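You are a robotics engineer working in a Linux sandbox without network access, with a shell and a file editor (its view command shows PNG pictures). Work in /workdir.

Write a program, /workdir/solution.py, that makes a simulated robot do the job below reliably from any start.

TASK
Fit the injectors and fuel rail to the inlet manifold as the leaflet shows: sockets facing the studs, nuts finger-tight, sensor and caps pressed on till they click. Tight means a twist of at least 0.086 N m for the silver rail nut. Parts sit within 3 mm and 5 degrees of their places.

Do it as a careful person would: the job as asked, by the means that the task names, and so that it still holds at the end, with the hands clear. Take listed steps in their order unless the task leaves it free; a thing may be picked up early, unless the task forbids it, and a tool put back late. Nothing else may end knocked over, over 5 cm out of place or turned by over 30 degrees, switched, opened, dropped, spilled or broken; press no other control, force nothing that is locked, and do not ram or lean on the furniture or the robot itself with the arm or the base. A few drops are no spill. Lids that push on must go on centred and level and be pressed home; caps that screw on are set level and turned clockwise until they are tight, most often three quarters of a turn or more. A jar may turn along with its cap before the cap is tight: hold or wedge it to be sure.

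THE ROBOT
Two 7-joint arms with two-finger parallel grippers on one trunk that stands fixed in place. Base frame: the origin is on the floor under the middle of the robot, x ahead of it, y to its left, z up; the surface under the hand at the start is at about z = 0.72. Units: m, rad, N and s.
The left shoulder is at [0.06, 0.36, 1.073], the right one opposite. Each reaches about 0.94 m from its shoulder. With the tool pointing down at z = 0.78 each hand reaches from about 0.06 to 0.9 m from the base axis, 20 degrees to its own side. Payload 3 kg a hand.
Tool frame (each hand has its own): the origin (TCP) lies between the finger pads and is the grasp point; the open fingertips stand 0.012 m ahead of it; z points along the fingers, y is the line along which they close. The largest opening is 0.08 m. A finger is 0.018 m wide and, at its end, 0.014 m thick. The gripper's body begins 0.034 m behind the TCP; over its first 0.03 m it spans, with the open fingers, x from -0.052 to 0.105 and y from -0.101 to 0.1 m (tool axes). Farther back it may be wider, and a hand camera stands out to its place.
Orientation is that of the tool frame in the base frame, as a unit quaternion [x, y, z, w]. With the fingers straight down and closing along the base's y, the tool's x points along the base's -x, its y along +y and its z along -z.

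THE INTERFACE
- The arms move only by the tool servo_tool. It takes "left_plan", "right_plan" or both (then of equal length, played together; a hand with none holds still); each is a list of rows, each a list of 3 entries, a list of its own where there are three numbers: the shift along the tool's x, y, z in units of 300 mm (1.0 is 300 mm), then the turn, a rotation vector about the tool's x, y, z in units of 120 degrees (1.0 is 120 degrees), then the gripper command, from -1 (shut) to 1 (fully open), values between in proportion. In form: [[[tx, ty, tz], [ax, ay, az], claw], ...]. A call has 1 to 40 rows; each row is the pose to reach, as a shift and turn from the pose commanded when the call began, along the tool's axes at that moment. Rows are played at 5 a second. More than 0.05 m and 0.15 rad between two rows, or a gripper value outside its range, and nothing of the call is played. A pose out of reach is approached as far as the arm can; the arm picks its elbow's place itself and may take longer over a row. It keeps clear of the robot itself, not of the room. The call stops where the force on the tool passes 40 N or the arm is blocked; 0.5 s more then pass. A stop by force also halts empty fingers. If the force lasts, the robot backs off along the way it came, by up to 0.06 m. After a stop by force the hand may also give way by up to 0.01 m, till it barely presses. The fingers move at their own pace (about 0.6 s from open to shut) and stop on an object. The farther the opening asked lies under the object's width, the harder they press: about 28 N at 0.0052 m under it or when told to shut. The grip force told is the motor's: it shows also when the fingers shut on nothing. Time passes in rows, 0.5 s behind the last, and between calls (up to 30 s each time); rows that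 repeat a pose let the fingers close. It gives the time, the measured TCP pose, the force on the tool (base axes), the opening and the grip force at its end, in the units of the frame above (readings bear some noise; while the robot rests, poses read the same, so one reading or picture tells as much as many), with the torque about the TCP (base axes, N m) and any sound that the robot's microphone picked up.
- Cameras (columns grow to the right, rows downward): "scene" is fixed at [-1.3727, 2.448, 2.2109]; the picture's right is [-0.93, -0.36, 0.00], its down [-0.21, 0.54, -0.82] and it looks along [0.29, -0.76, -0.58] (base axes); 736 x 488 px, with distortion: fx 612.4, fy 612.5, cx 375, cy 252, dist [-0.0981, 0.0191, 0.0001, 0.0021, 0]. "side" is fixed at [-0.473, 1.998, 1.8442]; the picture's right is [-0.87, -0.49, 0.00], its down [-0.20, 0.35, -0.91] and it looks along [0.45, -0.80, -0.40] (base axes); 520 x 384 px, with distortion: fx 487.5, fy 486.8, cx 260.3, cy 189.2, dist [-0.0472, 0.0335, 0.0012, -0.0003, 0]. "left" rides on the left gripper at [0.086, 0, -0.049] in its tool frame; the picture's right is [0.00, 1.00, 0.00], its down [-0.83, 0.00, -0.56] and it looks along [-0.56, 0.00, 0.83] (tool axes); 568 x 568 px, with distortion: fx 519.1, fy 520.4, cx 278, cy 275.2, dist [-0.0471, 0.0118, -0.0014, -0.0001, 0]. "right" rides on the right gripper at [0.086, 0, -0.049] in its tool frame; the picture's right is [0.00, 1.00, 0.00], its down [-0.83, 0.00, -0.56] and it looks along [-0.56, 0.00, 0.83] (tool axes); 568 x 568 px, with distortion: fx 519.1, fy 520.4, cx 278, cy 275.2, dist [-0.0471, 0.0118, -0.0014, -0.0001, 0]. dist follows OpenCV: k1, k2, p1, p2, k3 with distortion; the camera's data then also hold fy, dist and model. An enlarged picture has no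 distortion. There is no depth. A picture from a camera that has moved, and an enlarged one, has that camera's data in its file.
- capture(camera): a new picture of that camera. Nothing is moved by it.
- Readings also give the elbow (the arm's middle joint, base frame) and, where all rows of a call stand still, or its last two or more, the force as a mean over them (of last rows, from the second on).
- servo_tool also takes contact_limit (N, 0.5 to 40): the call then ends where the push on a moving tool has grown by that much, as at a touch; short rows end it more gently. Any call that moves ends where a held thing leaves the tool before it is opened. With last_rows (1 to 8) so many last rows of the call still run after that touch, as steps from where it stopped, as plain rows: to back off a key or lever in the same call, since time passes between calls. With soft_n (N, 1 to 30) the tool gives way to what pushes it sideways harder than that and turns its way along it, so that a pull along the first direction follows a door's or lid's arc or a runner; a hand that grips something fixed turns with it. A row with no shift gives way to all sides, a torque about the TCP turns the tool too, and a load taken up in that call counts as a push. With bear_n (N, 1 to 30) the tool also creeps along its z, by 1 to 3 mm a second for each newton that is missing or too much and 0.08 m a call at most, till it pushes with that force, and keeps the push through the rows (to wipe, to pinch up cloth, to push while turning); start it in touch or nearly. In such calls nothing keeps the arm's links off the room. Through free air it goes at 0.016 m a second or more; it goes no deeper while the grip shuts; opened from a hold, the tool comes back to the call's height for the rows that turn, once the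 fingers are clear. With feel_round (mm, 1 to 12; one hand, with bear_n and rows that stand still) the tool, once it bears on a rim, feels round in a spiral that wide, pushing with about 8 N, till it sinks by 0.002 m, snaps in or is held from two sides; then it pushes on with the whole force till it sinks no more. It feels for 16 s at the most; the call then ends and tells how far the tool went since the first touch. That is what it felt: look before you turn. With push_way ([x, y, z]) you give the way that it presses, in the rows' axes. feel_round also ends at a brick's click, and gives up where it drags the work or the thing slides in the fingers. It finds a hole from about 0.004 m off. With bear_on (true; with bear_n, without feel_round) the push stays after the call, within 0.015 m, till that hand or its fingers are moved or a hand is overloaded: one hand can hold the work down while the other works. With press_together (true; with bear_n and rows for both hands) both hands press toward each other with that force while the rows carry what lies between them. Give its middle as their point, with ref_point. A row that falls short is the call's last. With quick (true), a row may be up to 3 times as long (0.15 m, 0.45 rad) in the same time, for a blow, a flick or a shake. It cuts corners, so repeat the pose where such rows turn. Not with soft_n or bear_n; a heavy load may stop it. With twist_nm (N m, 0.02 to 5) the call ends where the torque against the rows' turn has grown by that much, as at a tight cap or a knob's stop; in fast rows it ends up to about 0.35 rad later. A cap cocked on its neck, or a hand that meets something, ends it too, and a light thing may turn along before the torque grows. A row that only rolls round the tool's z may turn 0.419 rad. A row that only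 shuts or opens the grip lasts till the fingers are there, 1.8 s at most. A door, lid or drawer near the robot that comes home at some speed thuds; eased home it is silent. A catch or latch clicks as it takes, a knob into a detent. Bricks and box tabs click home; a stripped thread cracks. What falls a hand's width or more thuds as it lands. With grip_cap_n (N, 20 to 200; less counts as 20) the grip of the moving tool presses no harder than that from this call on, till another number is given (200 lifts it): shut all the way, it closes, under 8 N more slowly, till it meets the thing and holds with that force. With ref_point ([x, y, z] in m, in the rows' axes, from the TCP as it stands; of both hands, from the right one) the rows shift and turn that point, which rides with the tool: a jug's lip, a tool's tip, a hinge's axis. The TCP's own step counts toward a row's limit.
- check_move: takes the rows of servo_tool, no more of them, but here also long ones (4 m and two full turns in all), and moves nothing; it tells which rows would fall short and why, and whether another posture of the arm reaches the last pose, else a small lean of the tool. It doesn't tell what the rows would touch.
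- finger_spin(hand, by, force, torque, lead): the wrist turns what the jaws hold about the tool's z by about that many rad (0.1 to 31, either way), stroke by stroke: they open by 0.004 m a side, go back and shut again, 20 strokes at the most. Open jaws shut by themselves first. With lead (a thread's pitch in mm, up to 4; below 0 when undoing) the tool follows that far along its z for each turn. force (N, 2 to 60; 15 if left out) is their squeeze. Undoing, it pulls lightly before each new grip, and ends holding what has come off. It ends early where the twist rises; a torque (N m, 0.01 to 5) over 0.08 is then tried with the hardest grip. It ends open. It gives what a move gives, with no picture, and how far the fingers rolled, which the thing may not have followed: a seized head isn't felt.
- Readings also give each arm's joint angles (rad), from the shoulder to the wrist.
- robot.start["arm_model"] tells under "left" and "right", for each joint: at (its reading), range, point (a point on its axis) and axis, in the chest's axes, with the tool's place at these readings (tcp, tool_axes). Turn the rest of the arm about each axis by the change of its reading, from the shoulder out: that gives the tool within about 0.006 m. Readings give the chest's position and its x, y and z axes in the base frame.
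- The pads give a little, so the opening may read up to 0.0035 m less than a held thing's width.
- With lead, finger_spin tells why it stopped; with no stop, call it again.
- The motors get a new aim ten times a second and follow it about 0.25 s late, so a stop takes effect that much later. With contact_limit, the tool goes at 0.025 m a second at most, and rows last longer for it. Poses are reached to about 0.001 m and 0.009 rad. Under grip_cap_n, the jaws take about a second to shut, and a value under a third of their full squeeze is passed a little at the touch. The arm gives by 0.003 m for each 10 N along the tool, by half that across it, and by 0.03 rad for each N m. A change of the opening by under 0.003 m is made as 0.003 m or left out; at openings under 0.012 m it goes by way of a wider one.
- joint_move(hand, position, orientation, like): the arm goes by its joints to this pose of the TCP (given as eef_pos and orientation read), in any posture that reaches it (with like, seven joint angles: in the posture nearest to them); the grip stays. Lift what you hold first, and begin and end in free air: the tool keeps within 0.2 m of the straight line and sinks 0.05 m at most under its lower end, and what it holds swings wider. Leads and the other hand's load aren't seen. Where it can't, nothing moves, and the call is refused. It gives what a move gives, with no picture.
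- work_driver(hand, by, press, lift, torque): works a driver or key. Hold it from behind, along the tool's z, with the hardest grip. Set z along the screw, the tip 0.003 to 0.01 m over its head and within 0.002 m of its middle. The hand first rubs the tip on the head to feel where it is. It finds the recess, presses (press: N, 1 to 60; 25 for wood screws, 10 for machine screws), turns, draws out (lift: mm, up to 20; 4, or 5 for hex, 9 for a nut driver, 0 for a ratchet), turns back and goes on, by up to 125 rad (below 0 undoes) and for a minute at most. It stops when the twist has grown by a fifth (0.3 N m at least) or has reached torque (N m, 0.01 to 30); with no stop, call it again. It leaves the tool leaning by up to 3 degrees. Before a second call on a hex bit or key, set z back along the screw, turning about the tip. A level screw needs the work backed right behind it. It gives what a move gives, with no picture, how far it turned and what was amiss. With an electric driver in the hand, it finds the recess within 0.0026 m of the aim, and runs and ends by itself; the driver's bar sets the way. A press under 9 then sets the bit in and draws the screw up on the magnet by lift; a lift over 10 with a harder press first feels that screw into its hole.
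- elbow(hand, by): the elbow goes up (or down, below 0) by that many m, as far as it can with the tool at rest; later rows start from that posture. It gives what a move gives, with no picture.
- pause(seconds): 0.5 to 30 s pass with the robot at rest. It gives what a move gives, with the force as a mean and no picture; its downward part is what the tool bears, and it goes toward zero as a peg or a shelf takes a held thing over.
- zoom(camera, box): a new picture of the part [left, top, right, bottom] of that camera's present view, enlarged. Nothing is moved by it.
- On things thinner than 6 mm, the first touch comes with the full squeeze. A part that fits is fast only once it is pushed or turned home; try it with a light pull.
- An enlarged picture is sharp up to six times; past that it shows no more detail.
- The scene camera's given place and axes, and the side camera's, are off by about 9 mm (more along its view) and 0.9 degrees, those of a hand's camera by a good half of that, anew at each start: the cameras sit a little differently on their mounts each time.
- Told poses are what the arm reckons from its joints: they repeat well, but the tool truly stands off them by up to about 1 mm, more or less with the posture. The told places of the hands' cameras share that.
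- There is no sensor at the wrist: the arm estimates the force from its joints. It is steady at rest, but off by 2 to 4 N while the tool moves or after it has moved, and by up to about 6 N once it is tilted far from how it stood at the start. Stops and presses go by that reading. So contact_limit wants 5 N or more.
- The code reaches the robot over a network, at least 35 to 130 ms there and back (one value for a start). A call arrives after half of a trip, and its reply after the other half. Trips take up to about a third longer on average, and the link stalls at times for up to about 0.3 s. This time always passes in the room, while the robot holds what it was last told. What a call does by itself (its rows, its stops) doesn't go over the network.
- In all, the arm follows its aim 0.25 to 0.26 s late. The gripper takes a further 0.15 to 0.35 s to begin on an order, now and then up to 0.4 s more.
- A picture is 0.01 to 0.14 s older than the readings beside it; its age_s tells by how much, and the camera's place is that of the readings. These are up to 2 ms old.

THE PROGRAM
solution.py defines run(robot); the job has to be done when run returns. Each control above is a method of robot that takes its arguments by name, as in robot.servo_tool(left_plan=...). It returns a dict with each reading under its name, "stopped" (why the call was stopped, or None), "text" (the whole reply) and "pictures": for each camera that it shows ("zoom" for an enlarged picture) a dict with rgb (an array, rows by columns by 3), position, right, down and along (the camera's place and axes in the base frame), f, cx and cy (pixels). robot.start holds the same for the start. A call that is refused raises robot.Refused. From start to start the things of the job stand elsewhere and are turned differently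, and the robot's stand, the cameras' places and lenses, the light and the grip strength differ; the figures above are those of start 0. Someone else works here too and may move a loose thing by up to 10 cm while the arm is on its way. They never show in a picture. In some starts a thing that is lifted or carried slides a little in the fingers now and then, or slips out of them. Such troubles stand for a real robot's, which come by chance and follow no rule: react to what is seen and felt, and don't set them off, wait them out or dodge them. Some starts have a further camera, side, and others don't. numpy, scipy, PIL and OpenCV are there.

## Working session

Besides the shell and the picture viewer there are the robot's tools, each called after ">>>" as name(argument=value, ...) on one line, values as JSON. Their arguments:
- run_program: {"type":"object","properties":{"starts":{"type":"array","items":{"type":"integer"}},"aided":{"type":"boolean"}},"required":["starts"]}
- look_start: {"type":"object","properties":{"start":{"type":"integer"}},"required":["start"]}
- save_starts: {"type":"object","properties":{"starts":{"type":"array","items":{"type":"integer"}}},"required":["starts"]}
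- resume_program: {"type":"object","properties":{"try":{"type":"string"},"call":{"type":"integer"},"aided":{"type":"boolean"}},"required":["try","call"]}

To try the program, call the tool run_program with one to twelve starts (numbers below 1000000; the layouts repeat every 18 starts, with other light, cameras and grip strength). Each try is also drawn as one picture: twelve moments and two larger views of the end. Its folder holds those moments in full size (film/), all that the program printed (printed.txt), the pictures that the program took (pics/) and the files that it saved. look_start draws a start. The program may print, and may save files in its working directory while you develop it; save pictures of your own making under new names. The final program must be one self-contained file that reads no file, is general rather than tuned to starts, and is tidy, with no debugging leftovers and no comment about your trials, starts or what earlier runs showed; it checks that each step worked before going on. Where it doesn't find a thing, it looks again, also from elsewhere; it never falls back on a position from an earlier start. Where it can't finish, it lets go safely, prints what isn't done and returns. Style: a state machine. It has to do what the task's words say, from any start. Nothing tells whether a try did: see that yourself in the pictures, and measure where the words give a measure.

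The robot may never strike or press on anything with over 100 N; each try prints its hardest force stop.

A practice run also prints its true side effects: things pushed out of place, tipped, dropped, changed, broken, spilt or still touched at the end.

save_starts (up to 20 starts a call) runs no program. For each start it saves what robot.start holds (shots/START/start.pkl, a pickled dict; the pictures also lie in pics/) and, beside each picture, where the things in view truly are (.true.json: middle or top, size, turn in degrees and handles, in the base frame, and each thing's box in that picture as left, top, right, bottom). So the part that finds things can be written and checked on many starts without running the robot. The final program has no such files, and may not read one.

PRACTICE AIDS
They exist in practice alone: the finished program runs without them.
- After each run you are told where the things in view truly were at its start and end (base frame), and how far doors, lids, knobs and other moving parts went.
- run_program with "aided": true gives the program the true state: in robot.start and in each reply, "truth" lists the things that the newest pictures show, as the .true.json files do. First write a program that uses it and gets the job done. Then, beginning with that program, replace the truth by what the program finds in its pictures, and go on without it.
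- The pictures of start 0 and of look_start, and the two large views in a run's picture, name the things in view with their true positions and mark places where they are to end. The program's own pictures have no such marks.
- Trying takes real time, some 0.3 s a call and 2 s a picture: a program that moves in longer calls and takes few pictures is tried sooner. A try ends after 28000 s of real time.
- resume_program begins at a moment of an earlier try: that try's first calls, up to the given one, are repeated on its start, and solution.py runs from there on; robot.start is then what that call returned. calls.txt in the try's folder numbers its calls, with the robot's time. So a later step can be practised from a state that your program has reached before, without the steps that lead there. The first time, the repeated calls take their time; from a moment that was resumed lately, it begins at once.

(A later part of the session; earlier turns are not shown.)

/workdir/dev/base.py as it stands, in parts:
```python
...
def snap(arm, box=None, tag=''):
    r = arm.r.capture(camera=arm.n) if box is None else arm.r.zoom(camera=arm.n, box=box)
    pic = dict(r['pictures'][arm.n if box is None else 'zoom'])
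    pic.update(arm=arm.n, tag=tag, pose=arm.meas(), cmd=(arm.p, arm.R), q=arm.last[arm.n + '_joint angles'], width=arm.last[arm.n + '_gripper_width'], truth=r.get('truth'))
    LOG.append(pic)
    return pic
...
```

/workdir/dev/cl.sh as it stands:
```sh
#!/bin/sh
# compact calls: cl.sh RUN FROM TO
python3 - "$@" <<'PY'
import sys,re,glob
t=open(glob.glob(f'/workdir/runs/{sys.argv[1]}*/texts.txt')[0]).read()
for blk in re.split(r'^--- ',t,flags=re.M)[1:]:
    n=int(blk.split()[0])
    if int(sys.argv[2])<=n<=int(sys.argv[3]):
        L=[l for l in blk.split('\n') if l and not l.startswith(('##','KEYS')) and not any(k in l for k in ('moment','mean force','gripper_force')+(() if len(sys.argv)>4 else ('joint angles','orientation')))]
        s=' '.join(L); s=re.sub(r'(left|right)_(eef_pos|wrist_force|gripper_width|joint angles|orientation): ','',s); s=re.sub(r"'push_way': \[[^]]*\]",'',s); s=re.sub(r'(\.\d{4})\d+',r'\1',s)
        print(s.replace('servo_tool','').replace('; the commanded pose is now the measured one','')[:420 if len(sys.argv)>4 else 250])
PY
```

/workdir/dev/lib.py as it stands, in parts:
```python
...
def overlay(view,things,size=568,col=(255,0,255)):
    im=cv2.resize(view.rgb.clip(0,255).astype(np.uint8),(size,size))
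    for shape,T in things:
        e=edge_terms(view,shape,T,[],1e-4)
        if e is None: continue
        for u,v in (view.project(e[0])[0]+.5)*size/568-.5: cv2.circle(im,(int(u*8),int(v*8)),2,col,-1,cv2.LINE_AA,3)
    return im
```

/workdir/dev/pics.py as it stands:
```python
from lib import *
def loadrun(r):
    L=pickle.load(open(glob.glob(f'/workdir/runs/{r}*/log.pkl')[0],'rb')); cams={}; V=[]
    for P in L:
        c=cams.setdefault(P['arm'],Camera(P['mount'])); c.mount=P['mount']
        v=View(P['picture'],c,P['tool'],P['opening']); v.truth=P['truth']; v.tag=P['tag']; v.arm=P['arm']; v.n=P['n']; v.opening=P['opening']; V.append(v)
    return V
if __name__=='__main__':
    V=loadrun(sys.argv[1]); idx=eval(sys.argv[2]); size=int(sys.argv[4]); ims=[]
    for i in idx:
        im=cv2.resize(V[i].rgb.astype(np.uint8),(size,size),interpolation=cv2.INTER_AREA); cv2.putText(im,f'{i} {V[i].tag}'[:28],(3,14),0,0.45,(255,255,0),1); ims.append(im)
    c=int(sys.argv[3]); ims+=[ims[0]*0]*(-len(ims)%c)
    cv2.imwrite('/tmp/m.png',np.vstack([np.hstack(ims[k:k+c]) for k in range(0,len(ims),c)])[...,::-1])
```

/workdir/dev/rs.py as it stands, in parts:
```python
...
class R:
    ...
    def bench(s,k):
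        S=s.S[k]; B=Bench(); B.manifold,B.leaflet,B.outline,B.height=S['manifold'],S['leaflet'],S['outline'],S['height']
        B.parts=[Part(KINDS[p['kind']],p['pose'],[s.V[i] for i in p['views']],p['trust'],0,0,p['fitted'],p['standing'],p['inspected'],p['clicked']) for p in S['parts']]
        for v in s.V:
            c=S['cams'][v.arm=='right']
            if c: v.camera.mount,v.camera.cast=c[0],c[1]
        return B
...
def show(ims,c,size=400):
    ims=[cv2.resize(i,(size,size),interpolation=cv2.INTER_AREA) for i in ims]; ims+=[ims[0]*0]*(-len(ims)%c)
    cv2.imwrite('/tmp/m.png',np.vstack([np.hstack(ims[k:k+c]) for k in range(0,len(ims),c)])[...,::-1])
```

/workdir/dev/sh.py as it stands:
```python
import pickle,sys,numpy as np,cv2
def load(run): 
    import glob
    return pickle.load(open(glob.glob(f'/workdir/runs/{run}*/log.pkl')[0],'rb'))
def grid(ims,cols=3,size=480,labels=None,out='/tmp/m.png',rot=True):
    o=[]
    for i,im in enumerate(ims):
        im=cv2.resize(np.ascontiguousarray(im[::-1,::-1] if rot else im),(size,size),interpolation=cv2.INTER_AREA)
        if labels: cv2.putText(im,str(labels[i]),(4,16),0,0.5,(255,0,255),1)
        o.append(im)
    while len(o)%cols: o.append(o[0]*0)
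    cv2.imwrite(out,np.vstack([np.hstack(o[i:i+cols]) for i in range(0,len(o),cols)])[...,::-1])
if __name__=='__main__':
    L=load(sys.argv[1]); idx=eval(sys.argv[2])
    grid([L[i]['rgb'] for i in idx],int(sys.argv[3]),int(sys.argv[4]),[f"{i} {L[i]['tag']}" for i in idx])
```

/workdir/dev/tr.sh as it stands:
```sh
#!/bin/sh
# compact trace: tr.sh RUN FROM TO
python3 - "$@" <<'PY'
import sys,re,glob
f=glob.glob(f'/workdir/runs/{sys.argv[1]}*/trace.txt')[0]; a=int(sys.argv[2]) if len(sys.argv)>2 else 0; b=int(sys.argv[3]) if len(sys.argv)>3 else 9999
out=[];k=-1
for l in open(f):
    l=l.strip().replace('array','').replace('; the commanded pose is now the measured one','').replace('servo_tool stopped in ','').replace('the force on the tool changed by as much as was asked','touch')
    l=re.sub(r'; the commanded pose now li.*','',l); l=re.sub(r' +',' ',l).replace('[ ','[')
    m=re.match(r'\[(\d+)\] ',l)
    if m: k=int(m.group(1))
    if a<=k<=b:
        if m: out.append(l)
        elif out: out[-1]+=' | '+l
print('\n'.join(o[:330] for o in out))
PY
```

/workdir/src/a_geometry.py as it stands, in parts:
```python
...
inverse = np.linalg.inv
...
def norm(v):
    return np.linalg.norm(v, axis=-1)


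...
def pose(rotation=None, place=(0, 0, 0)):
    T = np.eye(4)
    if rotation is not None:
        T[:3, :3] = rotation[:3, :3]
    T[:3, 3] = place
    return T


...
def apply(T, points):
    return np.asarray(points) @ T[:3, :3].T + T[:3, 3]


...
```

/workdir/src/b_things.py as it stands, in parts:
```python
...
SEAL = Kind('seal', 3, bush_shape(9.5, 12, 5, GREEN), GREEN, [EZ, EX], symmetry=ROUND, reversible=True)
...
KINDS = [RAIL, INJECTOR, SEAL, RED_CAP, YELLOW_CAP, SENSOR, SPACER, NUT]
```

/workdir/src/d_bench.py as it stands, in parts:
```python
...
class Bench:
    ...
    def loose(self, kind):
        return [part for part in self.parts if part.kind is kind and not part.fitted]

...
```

```bash
cd /workdir && dev/cl.sh 018_start0 102 107 x; dev/cl.sh 018_start0 114 119 x; dev/cl.sh 018_start0 217 222 x; python3 - <<'E'
import pickle,numpy as np
S=pickle.load(open('/workdir/runs/018_start0/snap.pkl','rb'))
print(S[5]['outline'].round(2).tolist())
E
```

```text
102 pick  {'left_plan': 4, 'contact_limit': 8} t: 202.5 [0.4376, 0.0037, 0.7359] [0.728, 0.679, -0.089, 0.035] [0.6, -2.3, -0.1] 0.0448 [0.616, 0.599, 0.143, 2.276, 0.449, 0.241, -1.34]
103 pick  {'left_plan': 1} t: 204.2 [0.4376, 0.0037, 0.7358] [0.728, 0.679, -0.089, 0.035] [0.6, -2.2, -0.2] 0.0295 [0.616, 0.599, 0.143, 2.276, 0.449, 0.239, -1.342]
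104 pick  {'left_plan': 9, 'contact_limit': 15} t: 206.6 [0.4375, 0.0039, 0.7758] [0.728, 0.679, -0.089, 0.035] [-0.6, -1.1, -1.9] 0.0295 [0.632, 0.485, 0.122, 2.316, 0.421, 0.311, -1.302]
105 carry  {'left_plan': 40} t: 209.2 [0.4678, 0.0503, 0.9187] [0.507, 0.845, -0.168, -0.01] [-1.6, -2.0, -0.5] 0.0 [0.56, 0.141, 0.017, 2.325, 0.504, 0.749, -0.892] heard: thud stopped in row 9 (left hand): the held thing left the tool
106 recover  {'left_plan': 11, 'contact_limit': 15} t: 212.0 [0.4772, 0.0638, 0.9657] [0.507, 0.845, -0.168, -0.01] [0.1, -0.6, -1.2] 0.0 [0.534, 0.056, -0.003, 2.297, 0.45, 0.864, -0.859]
107 recover zoom {'camera': 'left', 'box': [0, 0, 568, 568]} 0.97 times; it has an f, cx and cy of its own
114 pick  {'left_plan': 4, 'contact_limit': 8} t: 231.9 [0.6786, 0.2722, 0.7387] [0.688, 0.719, -0.071, 0.07] [0.2, -1.5, -0.1] 0.0259 [0.089, 0.77, 0.037, 1.873, 0.363, 0.501, -1.733]
115 pick  {'left_plan': 1} t: 233.0 [0.6786, 0.2722, 0.7387] [0.688, 0.719, -0.07, 0.071] [0.3, -1.5, 0.0] 0.0112 [0.089, 0.77, 0.037, 1.873, 0.363, 0.499, -1.733]
116 pick  {'left_plan': 9, 'contact_limit': 15} t: 235.4 [0.6781, 0.2725, 0.7779] [0.688, 0.719, -0.071, 0.07] [-1.2, 0.0, -1.8] 0.0112 [0.113, 0.679, 0.007, 1.909, 0.37, 0.557, -1.724]
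117 carry  {'left_plan': 24} t: 240.2 [0.3835, -0.0015, 0.9182] [0.995, -0.032, -0.092, -0.003] [-1.0, 0.5, 0.5] 0.0 [0.412, 0.122, 0.396, 2.339, 0.105, 0.829, -2.473] heard: thud stopped in row 19 (left hand): the held thing left the tool
118 recover  {'left_plan': 11, 'contact_limit': 15} t: 243.0 [0.3928, -0.0017, 0.9673] [0.995, -0.031, -0.091, -0.002] [-2.5, -1.4, -1.2] 0.0 [0.398, 0.045, 0.394, 2.281, 0.129, 0.96, -2.492] heard: thud
119 recover zoom {'camera': 'left', 'box': [0, 0, 568, 568]} 0.97 times; it has an f, cx and cy of its own
217 pick  {'left_plan': 4, 'contact_limit': 8} t: 432.4 [0.4629, 0.2264, 0.7372] [-0.344, 0.922, -0.077, -0.158] [2.0, -1.1, -1.0] 0.0313 [-0.284, 0.548, 0.473, 2.463, 0.131, 0.391, 0.74]
218 pick  {'left_plan': 1} t: 433.6 [0.4629, 0.2265, 0.7372] [-0.344, 0.922, -0.077, -0.158] [2.0, -1.0, -0.9] 0.0157 [-0.284, 0.548, 0.473, 2.463, 0.131, 0.391, 0.742]
219 pick  {'left_plan': 9, 'contact_limit': 15} t: 436.0 [0.4626, 0.2259, 0.7768] [-0.344, 0.922, -0.077, -0.159] [1.5, -1.7, -2.8] 0.0157 [-0.33, 0.426, 0.534, 2.498, 0.183, 0.476, 0.726]
220 carry  {'left_plan': 8} t: 437.7 [0.423, 0.0595, 0.7586] [-0.061, 0.983, -0.026, -0.171] [-1.4, 1.2, -1.8] 0.0 [0.033, 0.593, 0.545, 2.29, -0.108, 0.592, 0.757] stopped in row 6 (left hand): the held thing left the tool
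221 recover  {'left_plan': 10, 'contact_limit': 15} t: 440.2 [0.4395, 0.0631, 0.8055] [-0.061, 0.983, -0.026, -0.171] [-0.9, -1.8, -3.2] 0.0 [-0.026, 0.49, 0.6, 2.278, -0.045, 0.705, 0.716]
222 recover zoom {'camera': 'left', 'box': [0, 0, 568, 568]} 0.97 times; it has an f, cx and cy of its own
[[1.1, -0.44], [1.1, -0.13], [1.09, 0.72], [0.9, 0.73], [0.63, 0.73], [0.41, 0.72], [0.36, 0.72], [0.36, 0.72], [0.33, 0.72], [0.32, 0.72], [0.31, 0.72], [0.3, 0.7], [0.3, -0.26], [0.3, -0.29], [0.3, -0.32], [0.3, -0.36], [0.3, -0.39], [0.3, -0.47], [0.51, -0.47], [0.51, -0.47], [0.65, -0.47], [1.05, -0.47], [1.08, -0.47]]
```

View /workdir/start0/pics/000_scene.png

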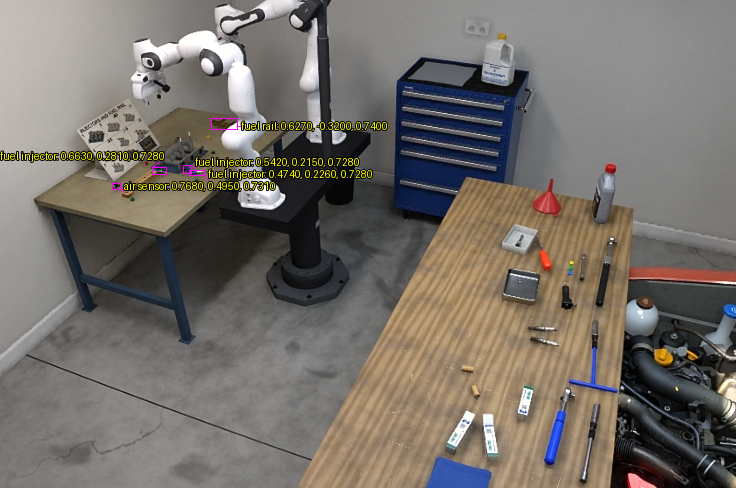

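```bash
cd /workdir/dev && cat > t_slips.py <<'E'
from lib import *
import re
for d in sorted(glob.glob('/workdir/runs/0[12]*')):
    try: tr=open(d+'/trace.txt').read()
    except: continue
    if d.split('/')[-1]<sys.argv[1]: continue
    S=pickle.load(open(d+'/snap.pkl','rb'))
    for k,s in enumerate(S[:-1]):
        if s['state']=='recover' and s['held'] is not None and s['reading'][s['arm']+'_gripper_width']<0.0135 and S[k-1]['state']=='carry':
            p=s['parts'][s['held']]; kind=KINDS[p['kind']]; at=np.array(s['reading'][s['arm']+'_eef_pos']); was=np.array(S[k-1]['reading'][s['arm']+'_eef_pos'])
            nxt=next((x for x in S[k+1:] if x['state']=='choose'),None); known=[apply(q['pose'],kind.key) for i,q in enumerate(s['parts']) if q['kind']==p['kind'] and i!=s['held']]
            new=[(apply(q['pose'],kind.key).round(3),q['pose'][2,:3].round(2)) for q in nxt['parts'] if q['kind']==p['kind'] and all(norm(apply(q['pose'],kind.key)-x)>0.01 for x in known)] if nxt else None
            print(d.split('/')[-1],k,kind.name,'from',was.round(2),'stop at',at.round(2),'found',new,'manifold',s['manifold'][:2,3].round(2))
E
python3 t_slips.py 015; cd ..; dev/tr.sh 018_start12 0 22 | cut -c1-200;  grep -n TROUBLE runs/018_start6/trace.txt | cut -c1-80
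```

```text
016_start26 141 rail nut from [ 0.66 -0.33  0.78] stop at [ 0.59 -0.13  0.9 ] found [(array([ 0.61, -0.18,  0.73]), array([ 0., -0.,  1.]))] manifold [0.58 0.08]
017_start43 48 injector from [ 0.61 -0.1   0.78] stop at [ 0.61 -0.1   0.9 ] found [(array([ 0.69, -0.13,  0.73]), array([0.08, 1.  , 0.01]))] manifold [0.63 0.03]
017_start50 104 fuel rail from [ 0.73 -0.19  0.78] stop at [ 0.73 -0.19  0.78] found [(array([ 0.76, -0.19,  0.73]), array([-1., -0., -0.]))] manifold [0.63 0.13]
018_start0 33 injector from [0.44 0.   0.78] stop at [0.47 0.05 0.92] found [(array([0.53, 0.03, 0.73]), array([0.06, 1.  , 0.01]))] manifold [0.63 0.13]
018_start0 39 injector from [0.68 0.27 0.78] stop at [ 0.38 -0.    0.92] found [] manifold [0.63 0.13]
018_start0 64 injector from [0.46 0.23 0.78] stop at [0.42 0.06 0.76] found [(array([0.46, 0.12, 0.73]), array([0.07, 1.  , 0.  ]))] manifold [0.63 0.13]
018_start6 109 rail nut from [ 0.56 -0.31  0.78] stop at [ 0.57 -0.21  0.92] found [(array([ 0.57, -0.25,  0.73]), array([-0., -0.,  1.]))] manifold [0.63 0.08]
[0] t0 c0 p0 survey
[1] t19 c17 p8 calibrate | missing {} | cpu 26.6
[2] t49 c34 p16 choose
[3] t49 c34 p16 inspect | refit (([0.3, -0.6, 0.7]), '9 deg', 'sharp 0.52')
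[4] t80 c38 p18 choose | l seal at [89 366 6] -> SEAT c2.8 th0 pick0 tip7 w19+14
[5] t80 c38 p18 approach | refit (([0.2, -0.2, 0.3]), '37 deg', 'sharp 0.85') | l seal at [89 366 6] -> SEAT c2.7 th0 pick0 tip7 w19+14
[6] t83 c40 p19 pick
[7] t91 c45 p19 carry | in_hand truth-guess [-1.5 0.4 0.6] truth-fit [-1.4 0.5 -0.7] tilt 1 fit 0 yaw 88.0 | slide [-0.1 0.2 1.3] [0.1 0.1 -0.1] drift [0.3 -1. 0.5] open 15.1
[8] t94 c47 p20 insert | 49 row 2 (left hand): touch | left -0.2
[9] t97 c49 p20 release
[10] t100 c52 p20 check | near_seat 1 seal (([-0.5, -0.5, -0.4]), ([0.1, -0.2, -0. ]))
[11] t100 c53 p21 choose | l seal at [-136 402 6] -> SEAT c3.5 th0 pick0 tip7 w19+14
[12] t100 c53 p21 approach | refit (([0.6, -0. , 0.4]), '0 deg', 'sharp 0.81') | l seal at [-135 402 7] -> SEAT c3.4 th0 pick0 tip7 w19+14
[13] t106 c55 p22 pick
[14] t114 c60 p22 carry | in_hand truth-guess [-1.5 0.1 0.9] truth-fit [-1.4 0.4 -0.6] tilt 0 fit 0 yaw 165.0 | slide [-0.1 0.3 1.5] [0. 0.3 -0. ] drift [0.5 -0.6 0.9] open 15.1
[15] t119 c62 p23 insert | 64 row 2 (left hand): touch | left -0.3
[16] t121 c64 p23 release
[17] t125 c67 p23 check | near_seat 1 seal (([-0.1, -0.4, -0.6]), ([0.2, 0.1, 0. ]))
[18] t125 c68 p24 choose | l seal at [123 55 7] -> SEAT c6.0 th0 pick0 tip7 w19+8
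[19] t125 c68 p24 approach | refit None
[20] t127 c70 p25 search | missing {}
[21] t128 c72 p26 choose
[22] t128 c72 p26 inspect | refit (([-0.3, 0.2, 0.8]), '32 deg', 'sharp 0.66')
58:    TROUBLE there is no free way
92:    TROUBLE there is no free way
125:    TROUBLE there is no free way
130:    TROUBLE there is no free way
230:    TROUBLE stopped in row 7 (right hand): the held thing left the tool; the
```

```bash
cd /workdir && dev/tr.sh 018_start12 22 36 | cut -c1-200; cd dev; python3 - <<'E'
from rs import *
r=R('018_start12'); B=r.bench(19); ims=[]
for k in (16,17,24,25,26,27):
    v=r.V[k]; p=[p for p in B.parts if p.kind is SEAL and not p.fitted][0]
    ims.append(overlay(v,[(SEAL.shape,p.pose)]))
show(ims,3)
E
```

```text
[22] t128 c72 p26 inspect | refit (([-0.3, 0.2, 0.8]), '32 deg', 'sharp 0.66')
[23] t137 c76 p28 choose | l seal at [123 56 7] -> SEAT c4.9 th0 pick0 tip7 w19+14
[24] t137 c76 p28 approach | refit None
[25] t140 c78 p29 search | missing {}
[26] t141 c80 p30 choose
[27] t141 c80 p30 inspect | refit None
[28] t150 c84 p32 search | missing {} | cpu 9.8
[29] t174 c94 p37 choose
[30] t174 c94 p37 inspect | refit None
[31] t183 c98 p39 search | missing {} | cpu 11.3
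[32] t208 c108 p44 choose
[33] t208 c108 p44 inspect | refit None
[34] t217 c112 p46 search | missing {'seal': 1} | cpu 29.8
[35] t320 c157 p67 choose
[36] t320 c157 p67 search | missing {'seal': 1} | cpu 22.1
```

View /tmp/m.png

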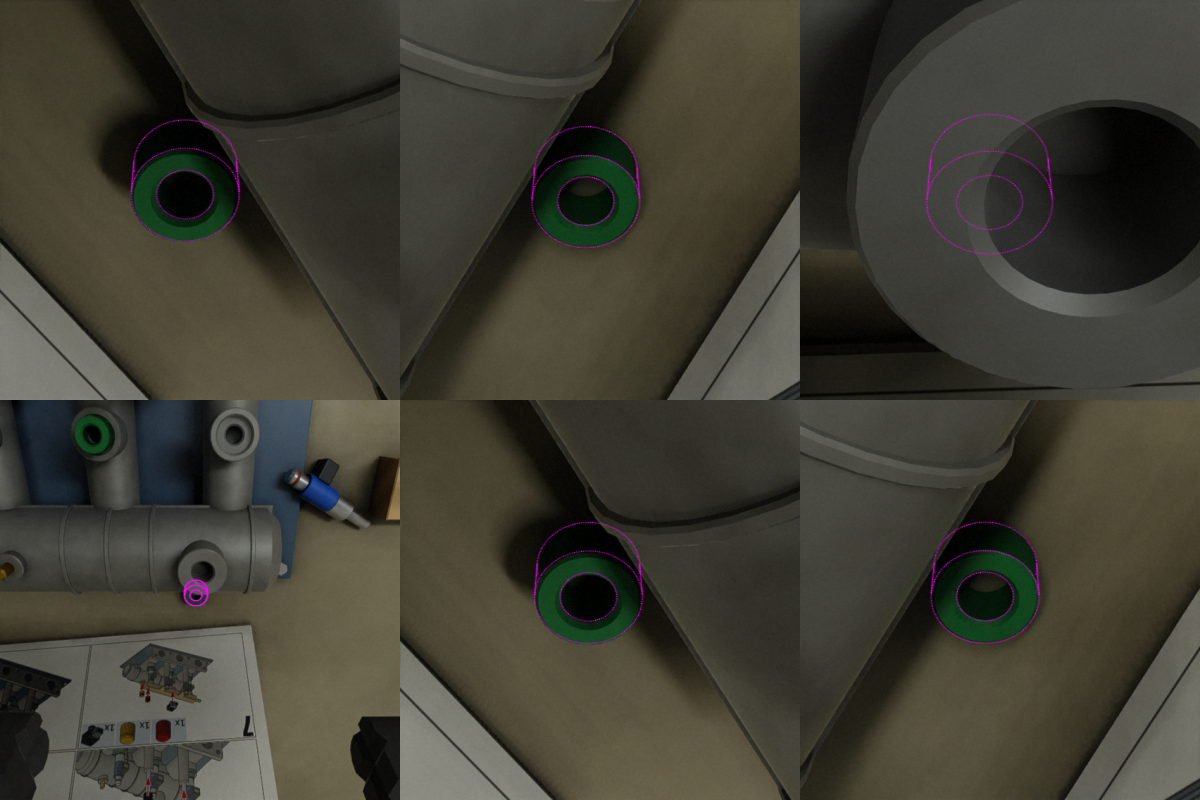

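```bash
cd /workdir/dev; python3 - <<'E'
from rs import *
r=R('018_start12')
for k in (21,23,26,29,32,35):
    B=r.bench(k); print(k,[((apply(inverse(B.manifold),p.point)*1e3).round(),p.pose[:3,2].round(1),round(p.trust,2),[r.V.index(v) for v in p.views]) for p in B.loose(SEAL)])
E
cd ..; grep -B3 -A3 "no free way" runs/018_start6/trace.txt | cut -c1-150 | head -50
```

```text
21 [(array([124.,  55.,   6.]), array([ 0., -0.,  1.]), np.float64(0.34), [25])]
23 [(array([123.,  56.,   7.]), array([0., 0., 1.]), np.float64(0.34), [26, 27])]
26 [(array([117.,  55.,  23.]), array([-0.5,  0. ,  0.9]), np.float64(0.32), [29])]
29 [(array([122.,  57.,  10.]), array([-1. ,  0.1,  0. ]), np.float64(0.26), [34, 36])]
32 [(array([123.,  57.,  10.]), array([ 1. , -0.1,  0. ]), np.float64(0.27), [41, 43])]
35 []
[26] t170 c87 p29 choose
     l injector at [-230  363    9] -> holder(35, 215) c6.2 th80 pick11 tip55 w30+14
[27] t170 c87 p29 approach
    TROUBLE there is no free way
[28] t185 c90 p29 recover
     91 servo_tool stopped in row 3 (left hand): the arm was blocked (arm near the robot's body); the commanded pose is now the m 
[29] t186 c92 p30 choose
--
[42] t250 c125 p37 choose
     l injector at [-230  363    9] -> holder(35, 215) c6.2 th80 pick11 tip55 w30+14
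[43] t250 c125 p37 approach
    TROUBLE there is no free way
[44] t262 c128 p37 recover
[45] t266 c130 p38 choose
     l injector at [-38 517   9] -> holder(35, 215) c5.5 th80 pick11 tip55 w30+14
--
[58] t320 c159 p43 choose
     l injector at [-230  363    9] -> holder(35, 215) c6.2 th80 pick11 tip55 w30+14
[59] t320 c159 p43 approach
    TROUBLE there is no free way
[60] t331 c162 p43 recover
[61] t334 c164 p44 choose
     l injector at [-230  363    9] -> SEAT c7.4 th80 pick11 tip37 w17+14
[62] t334 c164 p44 approach
    TROUBLE there is no free way
[63] t341 c167 p44 recover
[64] t344 c169 p45 choose
     l injector at [-230  363    9] -> SEAT c8.6 th80 pick11 tip58 w30+14
```

```bash
cd /workdir; dev/cl.sh 018_start6 87 91 x | cut -c1-330; dev/cl.sh 018_start6 160 169 x | cut -c1-300; dev/tr.sh 018_start6 64 70 | cut -c1-200
```

```text
87 search zoom {'camera': 'left', 'box': [0, 0, 568, 568]} 0.97 times; it has an f, cx and cy of its own
88 approach  {'left_plan': 5} t: 177.9 [0.6197, 0.4839, 0.9995] [-0.002, 0.979, -0.002, -0.203] [-0.2, -0.6, -0.5] 0.08 [-0.11, 0.387, -0.096, 1.682, -0.04, 1.473, -0.19]
89 approach joint_move {'hand': 'left', 'position': [0.4199, 0.4449, 0.9999], 'like': [-2.4583, 0.8794, 2.1704, 2.7891, -0.9153, 0.9508, 1.0161], 'orientation': [-0.2912, 0.9520, -0.0080, 0.0934]} t: 182.8 [0.4198, 0.4451, 0.9998] [-0.29, 0.952, -0.009, 0.093] [-0.3, 0.0, 0.0] 0.08 [-2.433, 0.913, 2.145, 2.786, -0.944, 0.977, 1.
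90 approach  {'left_plan': 7} t: 184.8 [0.3878, 0.4455, 0.8352] [-0.291, 0.952, -0.009, 0.093] [-1.6, -0.7, 1.3] 0.0441 [-2.143, 0.026, 1.719, 2.986, -0.571, -0.028, 0.737] left hand out of reach, approached as far as the arm can: row 5 (row 5: the arm can't take that pose from this posture; short by 0.007 m and 0.0 rad)
91 recover  {'left_plan': 11, 'contact_limit': 15} t: 186.0 [0.386, 0.4445, 0.8408] [-0.29, 0.952, -0.006, 0.094] [-1.4, -0.1, 0.1] 0.0441 [-2.313, 0.073, 1.82, 2.958, -0.881, 0.03, 0.972] stops so far: 1 stopped in row 3 (left hand): the arm was blocked (arm near the robot's body)
160 approach  {'left_plan': 5} t: 324.2 [0.6199, 0.0806, 0.9993] [0.002, 1.0, -0.004, -0.005] [-0.3, -1.8, 0.0] 0.0241 [0.009, 0.342, 0.496, 1.848, -0.176, 1.004, 0.572] stops so far: 1
161 approach joint_move {'hand': 'left', 'position': [0.4199, 0.4449, 0.9999], 'like': [-2.4583, 0.8794, 2.1704, 2.7891, -0.9153, 0.9508, 1.0161], 'orientation': [-0.2912, 0.9520, -0.0080, 0.0934]} t: 329.1 [0.4201, 0.4448, 1.0] [-0.292, 0.952, -0.006, 0.093] [0.6, -0.7, 0.9] 0.0241 [-2.438, 0.902, 
162 approach  {'left_plan': 7} t: 331.2 [0.3875, 0.445, 0.8351] [-0.289, 0.953, -0.012, 0.094] [-0.3, -0.8, 1.3] 0.0441 [-2.093, 0.033, 1.662, 2.988, -0.579, -0.03, 0.738] left hand out of reach, approached as far as the arm can: row 5 (row 5: the arm can't take that pose from this posture; short by
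163 recover  {'left_plan': 11, 'contact_limit': 15} t: 334.4 [0.3784, 0.4428, 0.8842] [-0.289, 0.953, -0.011, 0.093] [0.1, -1.4, 0.1] 0.0441 [-2.635, 0.433, 2.086, 2.983, -1.021, 0.365, 1.011] stops so far: 1
164 recover zoom {'camera': 'left', 'box': [0, 0, 568, 568]} 0.97 times; it has an f, cx and cy of its own
165 approach  {'left_plan': 5} t: 337.2 [0.4202, 0.4426, 1.0003] [-0.289, 0.953, -0.011, 0.093] [-0.7, -1.0, 0.1] 0.0441 [-2.491, 0.848, 2.203, 2.796, -0.873, 0.922, 0.988] stops so far: 1
166 approach joint_move {'hand': 'left', 'position': [0.4199, 0.4493, 0.9999], 'like': [-2.4542, 0.8908, 2.1564, 2.7844, -0.9279, 0.9610, 1.0128], 'orientation': [-0.2912, 0.9520, -0.0080, 0.0934]} t: 338.1 [0.42, 0.4495, 1.0002] [-0.289, 0.953, -0.011, 0.093] [-0.7, -1.3, 1.2] 0.0441 [-2.436, 0.915
167 approach  {'left_plan': 7} t: 340.9 [0.4028, 0.4506, 0.8383] [-0.293, 0.951, -0.008, 0.095] [-1.1, -0.3, 1.5] 0.0312 [-1.71, 0.028, 1.326, 2.955, -0.435, -0.009, 0.646] left hand out of reach, approached as far as the arm can: row 5 (row 5: the arm can't take that pose from this posture; short b
168 recover  {'left_plan': 10, 'contact_limit': 15} t: 343.5 [0.3937, 0.4477, 0.8874] [-0.293, 0.952, -0.006, 0.093] [0.0, -0.9, 0.2] 0.0312 [-2.505, 0.456, 1.976, 2.927, -1.063, 0.419, 1.059] stops so far: 1
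169 recover zoom {'camera': 'left', 'box': [0, 0, 568, 568]} 0.97 times; it has an f, cx and cy of its own
[64] t344 c169 p45 choose | l injector at [-230 363 9] -> SEAT c8.6 th80 pick11 tip58 w30+14
[65] t344 c169 p45 approach | refit (([0. , -0.9, 0. ]), '0 deg', 'sharp 0.51') | l injector at [-230 362 9] -> SEAT c8.1 th80 pick11 tip58 w30+14
[66] t351 c171 p46 pick
[67] t359 c176 p46 carry | in_hand truth-guess [-0.4 -0.4 -0. ] truth-fit [-0.6 -0.8 -0.1] tilt 1 fit 1 yaw -91.0 | slide [0.2 -0.4 0. ] [-1.2 -1.2 -0.4] drift [0.1 -0.2 -0.5] open 29.5
[68] t363 c178 p47 insert | 180 row 6 (left hand): touch | left 0.7
[69] t367 c180 p47 release
[70] t370 c183 p47 check | near_seat 1 injector (([0.1, -0.3, 0.4]), ([1.3, 0. , 0. ]))
```

```bash
cd /workdir; dev/tr.sh 018_start9 2 24 | cut -c1-250 | grep -v -e pick$ -e release$; grep -n -B6 -A4 "40 N\|passed" runs/018_start2/trace.txt | cut -c1-200 | head -40
```

```text
[2] t74 c48 p22 choose | r seal at [-168 78 7] -> SEAT c3.0 th0 pick0 tip7 w19+14
[3] t74 c48 p22 approach | refit (([0.4, -0.1, -0. ]), '0 deg', 'sharp 0.88') | r seal at [-167 78 7] -> SEAT c3.0 th0 pick0 tip7 w19+14
[5] t121 c56 p23 carry | in_hand truth-guess [-0.1 -0.1 1. ] truth-fit [0. -0. -0.5] tilt 0 fit 0 yaw -108.0 | slide [-0.1 0. 1.5] [-0.1 0. -0. ] drift [0.2 0.4 0.2] open 15.3
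[6] t125 c58 p24 insert | 60 row 2 (right hand): touch; the commanded pose now l | left 2.0
[8] t132 c64 p24 check | near_seat 1 seal (([0.6, -0. , 0.2]), ([0.5, -12.5, 1.3])) | near_seat 3 seal (([-0.5, -0.2, 1.8]), ([0.2, -7.8, 0.1]))
[9] t141 c69 p27 choose | l seal at [-1 -77 65] -> SEAT c3.7 th0 pick8 tip7 w19+14
[10] t141 c69 p27 approach | refit (([0.4, -0.2, -0.5]), '1 deg', 'sharp 0.64') | l seal at [0 -78 64] -> SEAT c3.9 th0 pick9 tip7 w19+14
[12] t159 c77 p28 carry | in_hand truth-guess [-0.4 -0.3 -0.5] truth-fit [-0.3 -0.1 -0.6] tilt 1 fit 0 yaw -94.0 | slide [-0.1 0.3 0.1] [0.2 0.2 0.1] drift [-0.1 -0.6 0. ] open 15.1
[13] t160 c79 p29 insert | left 0.5
[15] t167 c84 p29 check | near_seat 1 seal (([0.2, -0.2, -0.1]), ([0.2, 0.2, 0. ]))
[16] t167 c85 p30 choose | l seal at [-55 339 6] -> SEAT c3.2 th0 pick0 tip7 w19+14
[17] t167 c85 p30 approach | refit (([0.7, -0.3, -0. ]), '0 deg', 'sharp 0.86') | l seal at [-54 339 6] -> SEAT c3.2 th0 pick0 tip7 w19+14
[19] t181 c92 p31 carry | in_hand truth-guess [-0.5 -0. 1.3] truth-fit [-0.3 0.4 -0.4] tilt 1 fit 0 yaw 75.0 | slide [-0.2 0.4 1.7] [-0.1 0.2 0.1] drift [0.1 -0.5 0.5] open 15.5
[20] t185 c94 p32 insert | left -0.0
[22] t192 c99 p32 check | near_seat 1 seal (([0. , -0.2, -0.4]), ([-0.1, 0.2, 0. ]))
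[23] t192 c100 p33 choose | l seal at [-154 439 6] -> SEAT c3.6 th0 pick0 tip7 w19+14
[24] t192 c100 p33 approach | refit (([1. , -0.1, 0.1]), '22 deg', 'sharp 0.88') | l seal at [-153 439 6] -> SEAT c3.5 th0 pick0 tip7 w19+14
23-     l seal at [144 320   7] -> SEAT c2.9 th0 pick0 tip7 w19+14
24-[11] t93 c51 p20 pick
25-[12] t101 c56 p20 carry
26-     in_hand truth-guess [-1.   0.1  0.3] truth-fit [-1.  -0.1 -0.5] tilt 0 fit 0 yaw 162.0
27-     slide [-0.1 -0.2  0.8] [ 0.1  0.2 -0.1] drift [ 0.1 -0.4  0.8] open 15.0
28-[13] t104 c58 p21 insert
29:     60 servo_tool stopped in row 2 (left hand): the force on the tool passed its limit at 40 N (the readings are from after the  
30-     left -0.1
31-[14] t107 c60 p21 release
32-[15] t110 c63 p21 check
33-     near_seat 1 seal (array([-0. , -0.4, -0.3]), array([ 0.1,  0.1, -0. ]))
```

```bash
cd /workdir; for s in 5 9 11; do dev/tr.sh 018_start$s | grep -A6 -e extract | cut -c1-280; echo; done
```

```text
[26] t156 c85 p27 extract | l injector at [233 340 10] -> spot[0.44 -0.08] c0.6 th105 pick23 tip47 w48+14 | cpu 7.6
[27] t156 c85 p27 approach | refit (([0.2, -0.6, 0.4]), '0 deg', 'sharp 0.58') | l injector at [233 339 10] -> spot[0.44 -0.08] c0.6 th105 pick25 tip47 w48+14
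[28] t170 c87 p28 pick
[29] t181 c92 p28 carry | in_hand truth-guess [0. 0.6 -0.7] truth-fit [0.3 0.3 -0.9] tilt 90 fit 90 yaw 86.0 | slide [0.3 -0.4 0.1] [0.8 -0.4 1. ] drift [0. 0. 0.] open 46.8
[30] t187 c94 p29 put_down | 95 row 16 (left hand): touch; the commanded pose now l
[31] t191 c95 p29 release
[32] t195 c98 p29 choose | l injector at [-188 -60 9] -> holder(35, 215) c6.0 th80 pick11 tip55 w30+14

[33] t228 c119 p38 extract | l injector at [27 160 9] -> spot[0.48 -0. ] c0.6 th94 pick5 tip44 w48+14 | cpu 12.1
[34] t228 c119 p38 approach | refit (([-0.6, -0.1, 0.2]), '0 deg', 'sharp 0.50') | l injector at [26 159 9] -> spot[0.47 0.03] c0.7 th92 pick3 tip46 w48+14
[35] t246 c121 p39 pick
[36] t257 c126 p39 carry | in_hand truth-guess [0.5 0.1 -0.7] truth-fit [0.8 0.7 -0.6] tilt 90 fit 91 yaw -53.0 | slide [0.7 0.3 -0.2] [1. -0.2 1. ] drift [0. 0. 0.] open 47.2
[37] t260 c128 p40 put_down | 129 row 16 (left hand): touch; the commanded pose now l
[38] t264 c129 p40 release
[39] t268 c132 p40 choose | r injector at [-198 70 9] -> holder(35, 215) c6.1 th80 pick11 tip55 w30+14

[26] t166 c85 p27 extract | l injector at [25 56 41] -> spot[0.56 -0.1 ] c1.9 th52 pick4 tip62 w39+8 | cpu 15.7
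[27] t166 c85 p27 approach | refit (([-0.5, 0. , 0.1]), '2 deg', 'sharp 0.42') | l injector at [25 56 41] -> spot[0.52 -0.16] c1.9 th52 pick5 tip62 w39+8
[28] t189 c87 p28 pick
[29] t202 c92 p28 carry | in_hand truth-guess [0. 0.3 -0.2] truth-fit [-0.6 -0.2 -0.5] tilt 52 fit 52 yaw 33.0 | slide [0.7 0.3 0.6] [-0.2 -2.9 0.3] drift [0. 0. 0.] open 38.4
[30] t206 c94 p29 put_down
[31] t210 c95 p29 release
[32] t214 c98 p29 choose | r injector at [-59 -250 35] -> SEAT c6.4 th12 pick44 tip50 w30+14
```

```bash
cd /workdir; grep -A22 "^--- 60 " runs/018_start2/texts.txt | cut -c1-400; dev/cl.sh 018_start2 59 59 x; dev/tr.sh 018_start11 32 37 | cut -c1-250; python3 - <<'E'
import pickle
s=pickle.load(open('/workdir/shots/0/start.pkl','rb')); print(s['arm_model']['left']['range'])
E
```

```text
--- 60 insert servo_tool {'left_plan': 2, 'contact_limit': 7}
t: 107.0
left_eef_pos: [0.6785, 0.0794, 0.7945]
left_orientation: [-0.001, 1.0, 0.0, 0.0]
left_wrist_force: [-0.3, 0.1, -0.9]
left_moment: [-0.14, -0.09, 0.02]
left_gripper_width: 0.015
left_gripper_force: 11.9
left_joint angles: [0.375, 0.775, 0.056, 1.663, -0.061, 0.703, 0.464]
stops so far: 1, the hardest at 40 N
stopped in row 2 (left hand): the force on the tool passed its limit at 40 N (the readings are from after the stop); the commanded pose is now the measured one
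##      60 servo_tool stopped in row 2 (left hand): the force on the tool passed its limit at 40 N (the readings are from after the  
##      left -0.1
## [14] t107 c60 p21 release
--- 61 release servo_tool {'left_plan': 1}
t: 108.0
left_eef_pos: [0.6785, 0.0794, 0.7944]
left_orientation: [-0.001, 1.0, 0.0, 0.0]
left_wrist_force: [0.5, 0.3, -1.5]
left_mean force: [0.27, 0.2, -1.45]
left_moment: [-0.16, -0.03, 0.02]
left_gripper_width: 0.0262
left_gripper_force: 0.1
59 insert  {'left_plan': 3, 'contact_limit': 8} t: 105.8 [0.678, 0.0808, 0.801] [-0.005, 1.0, 0.0, 0.0] [0.1, 0.0, -1.2] 0.015 [0.375, 0.761, 0.056, 1.672, -0.058, 0.712, 0.469]
[32] t214 c98 p29 choose | r injector at [-59 -250 35] -> SEAT c6.4 th12 pick44 tip50 w30+14
[33] t214 c98 p29 approach | refit None
[34] t227 c101 p30 search | missing {} | cpu 6.0
[35] t254 c110 p34 choose | l injector at [117 305 8] -> spot[0.45 -0.08] c10.4 th90 pick2 tip33 w17+14
[36] t254 c110 p34 approach | refit (([-0. , -0.2, 0.5]), '1 deg', 'sharp 0.51') | l injector at [117 305 9] -> spot[0.45 -0.08] c1.3 th90 pick2 tip33 w17+14
[37] t262 c112 p35 pick
[[-2.86234, 2.86234], [-1.72788, 1.72788], [-2.86234, 2.86234], [0.10472, 3.03687], [-2.86234, 2.86234], [-0.57596, 3.12414], [-3.64774, 2.07694]]
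```

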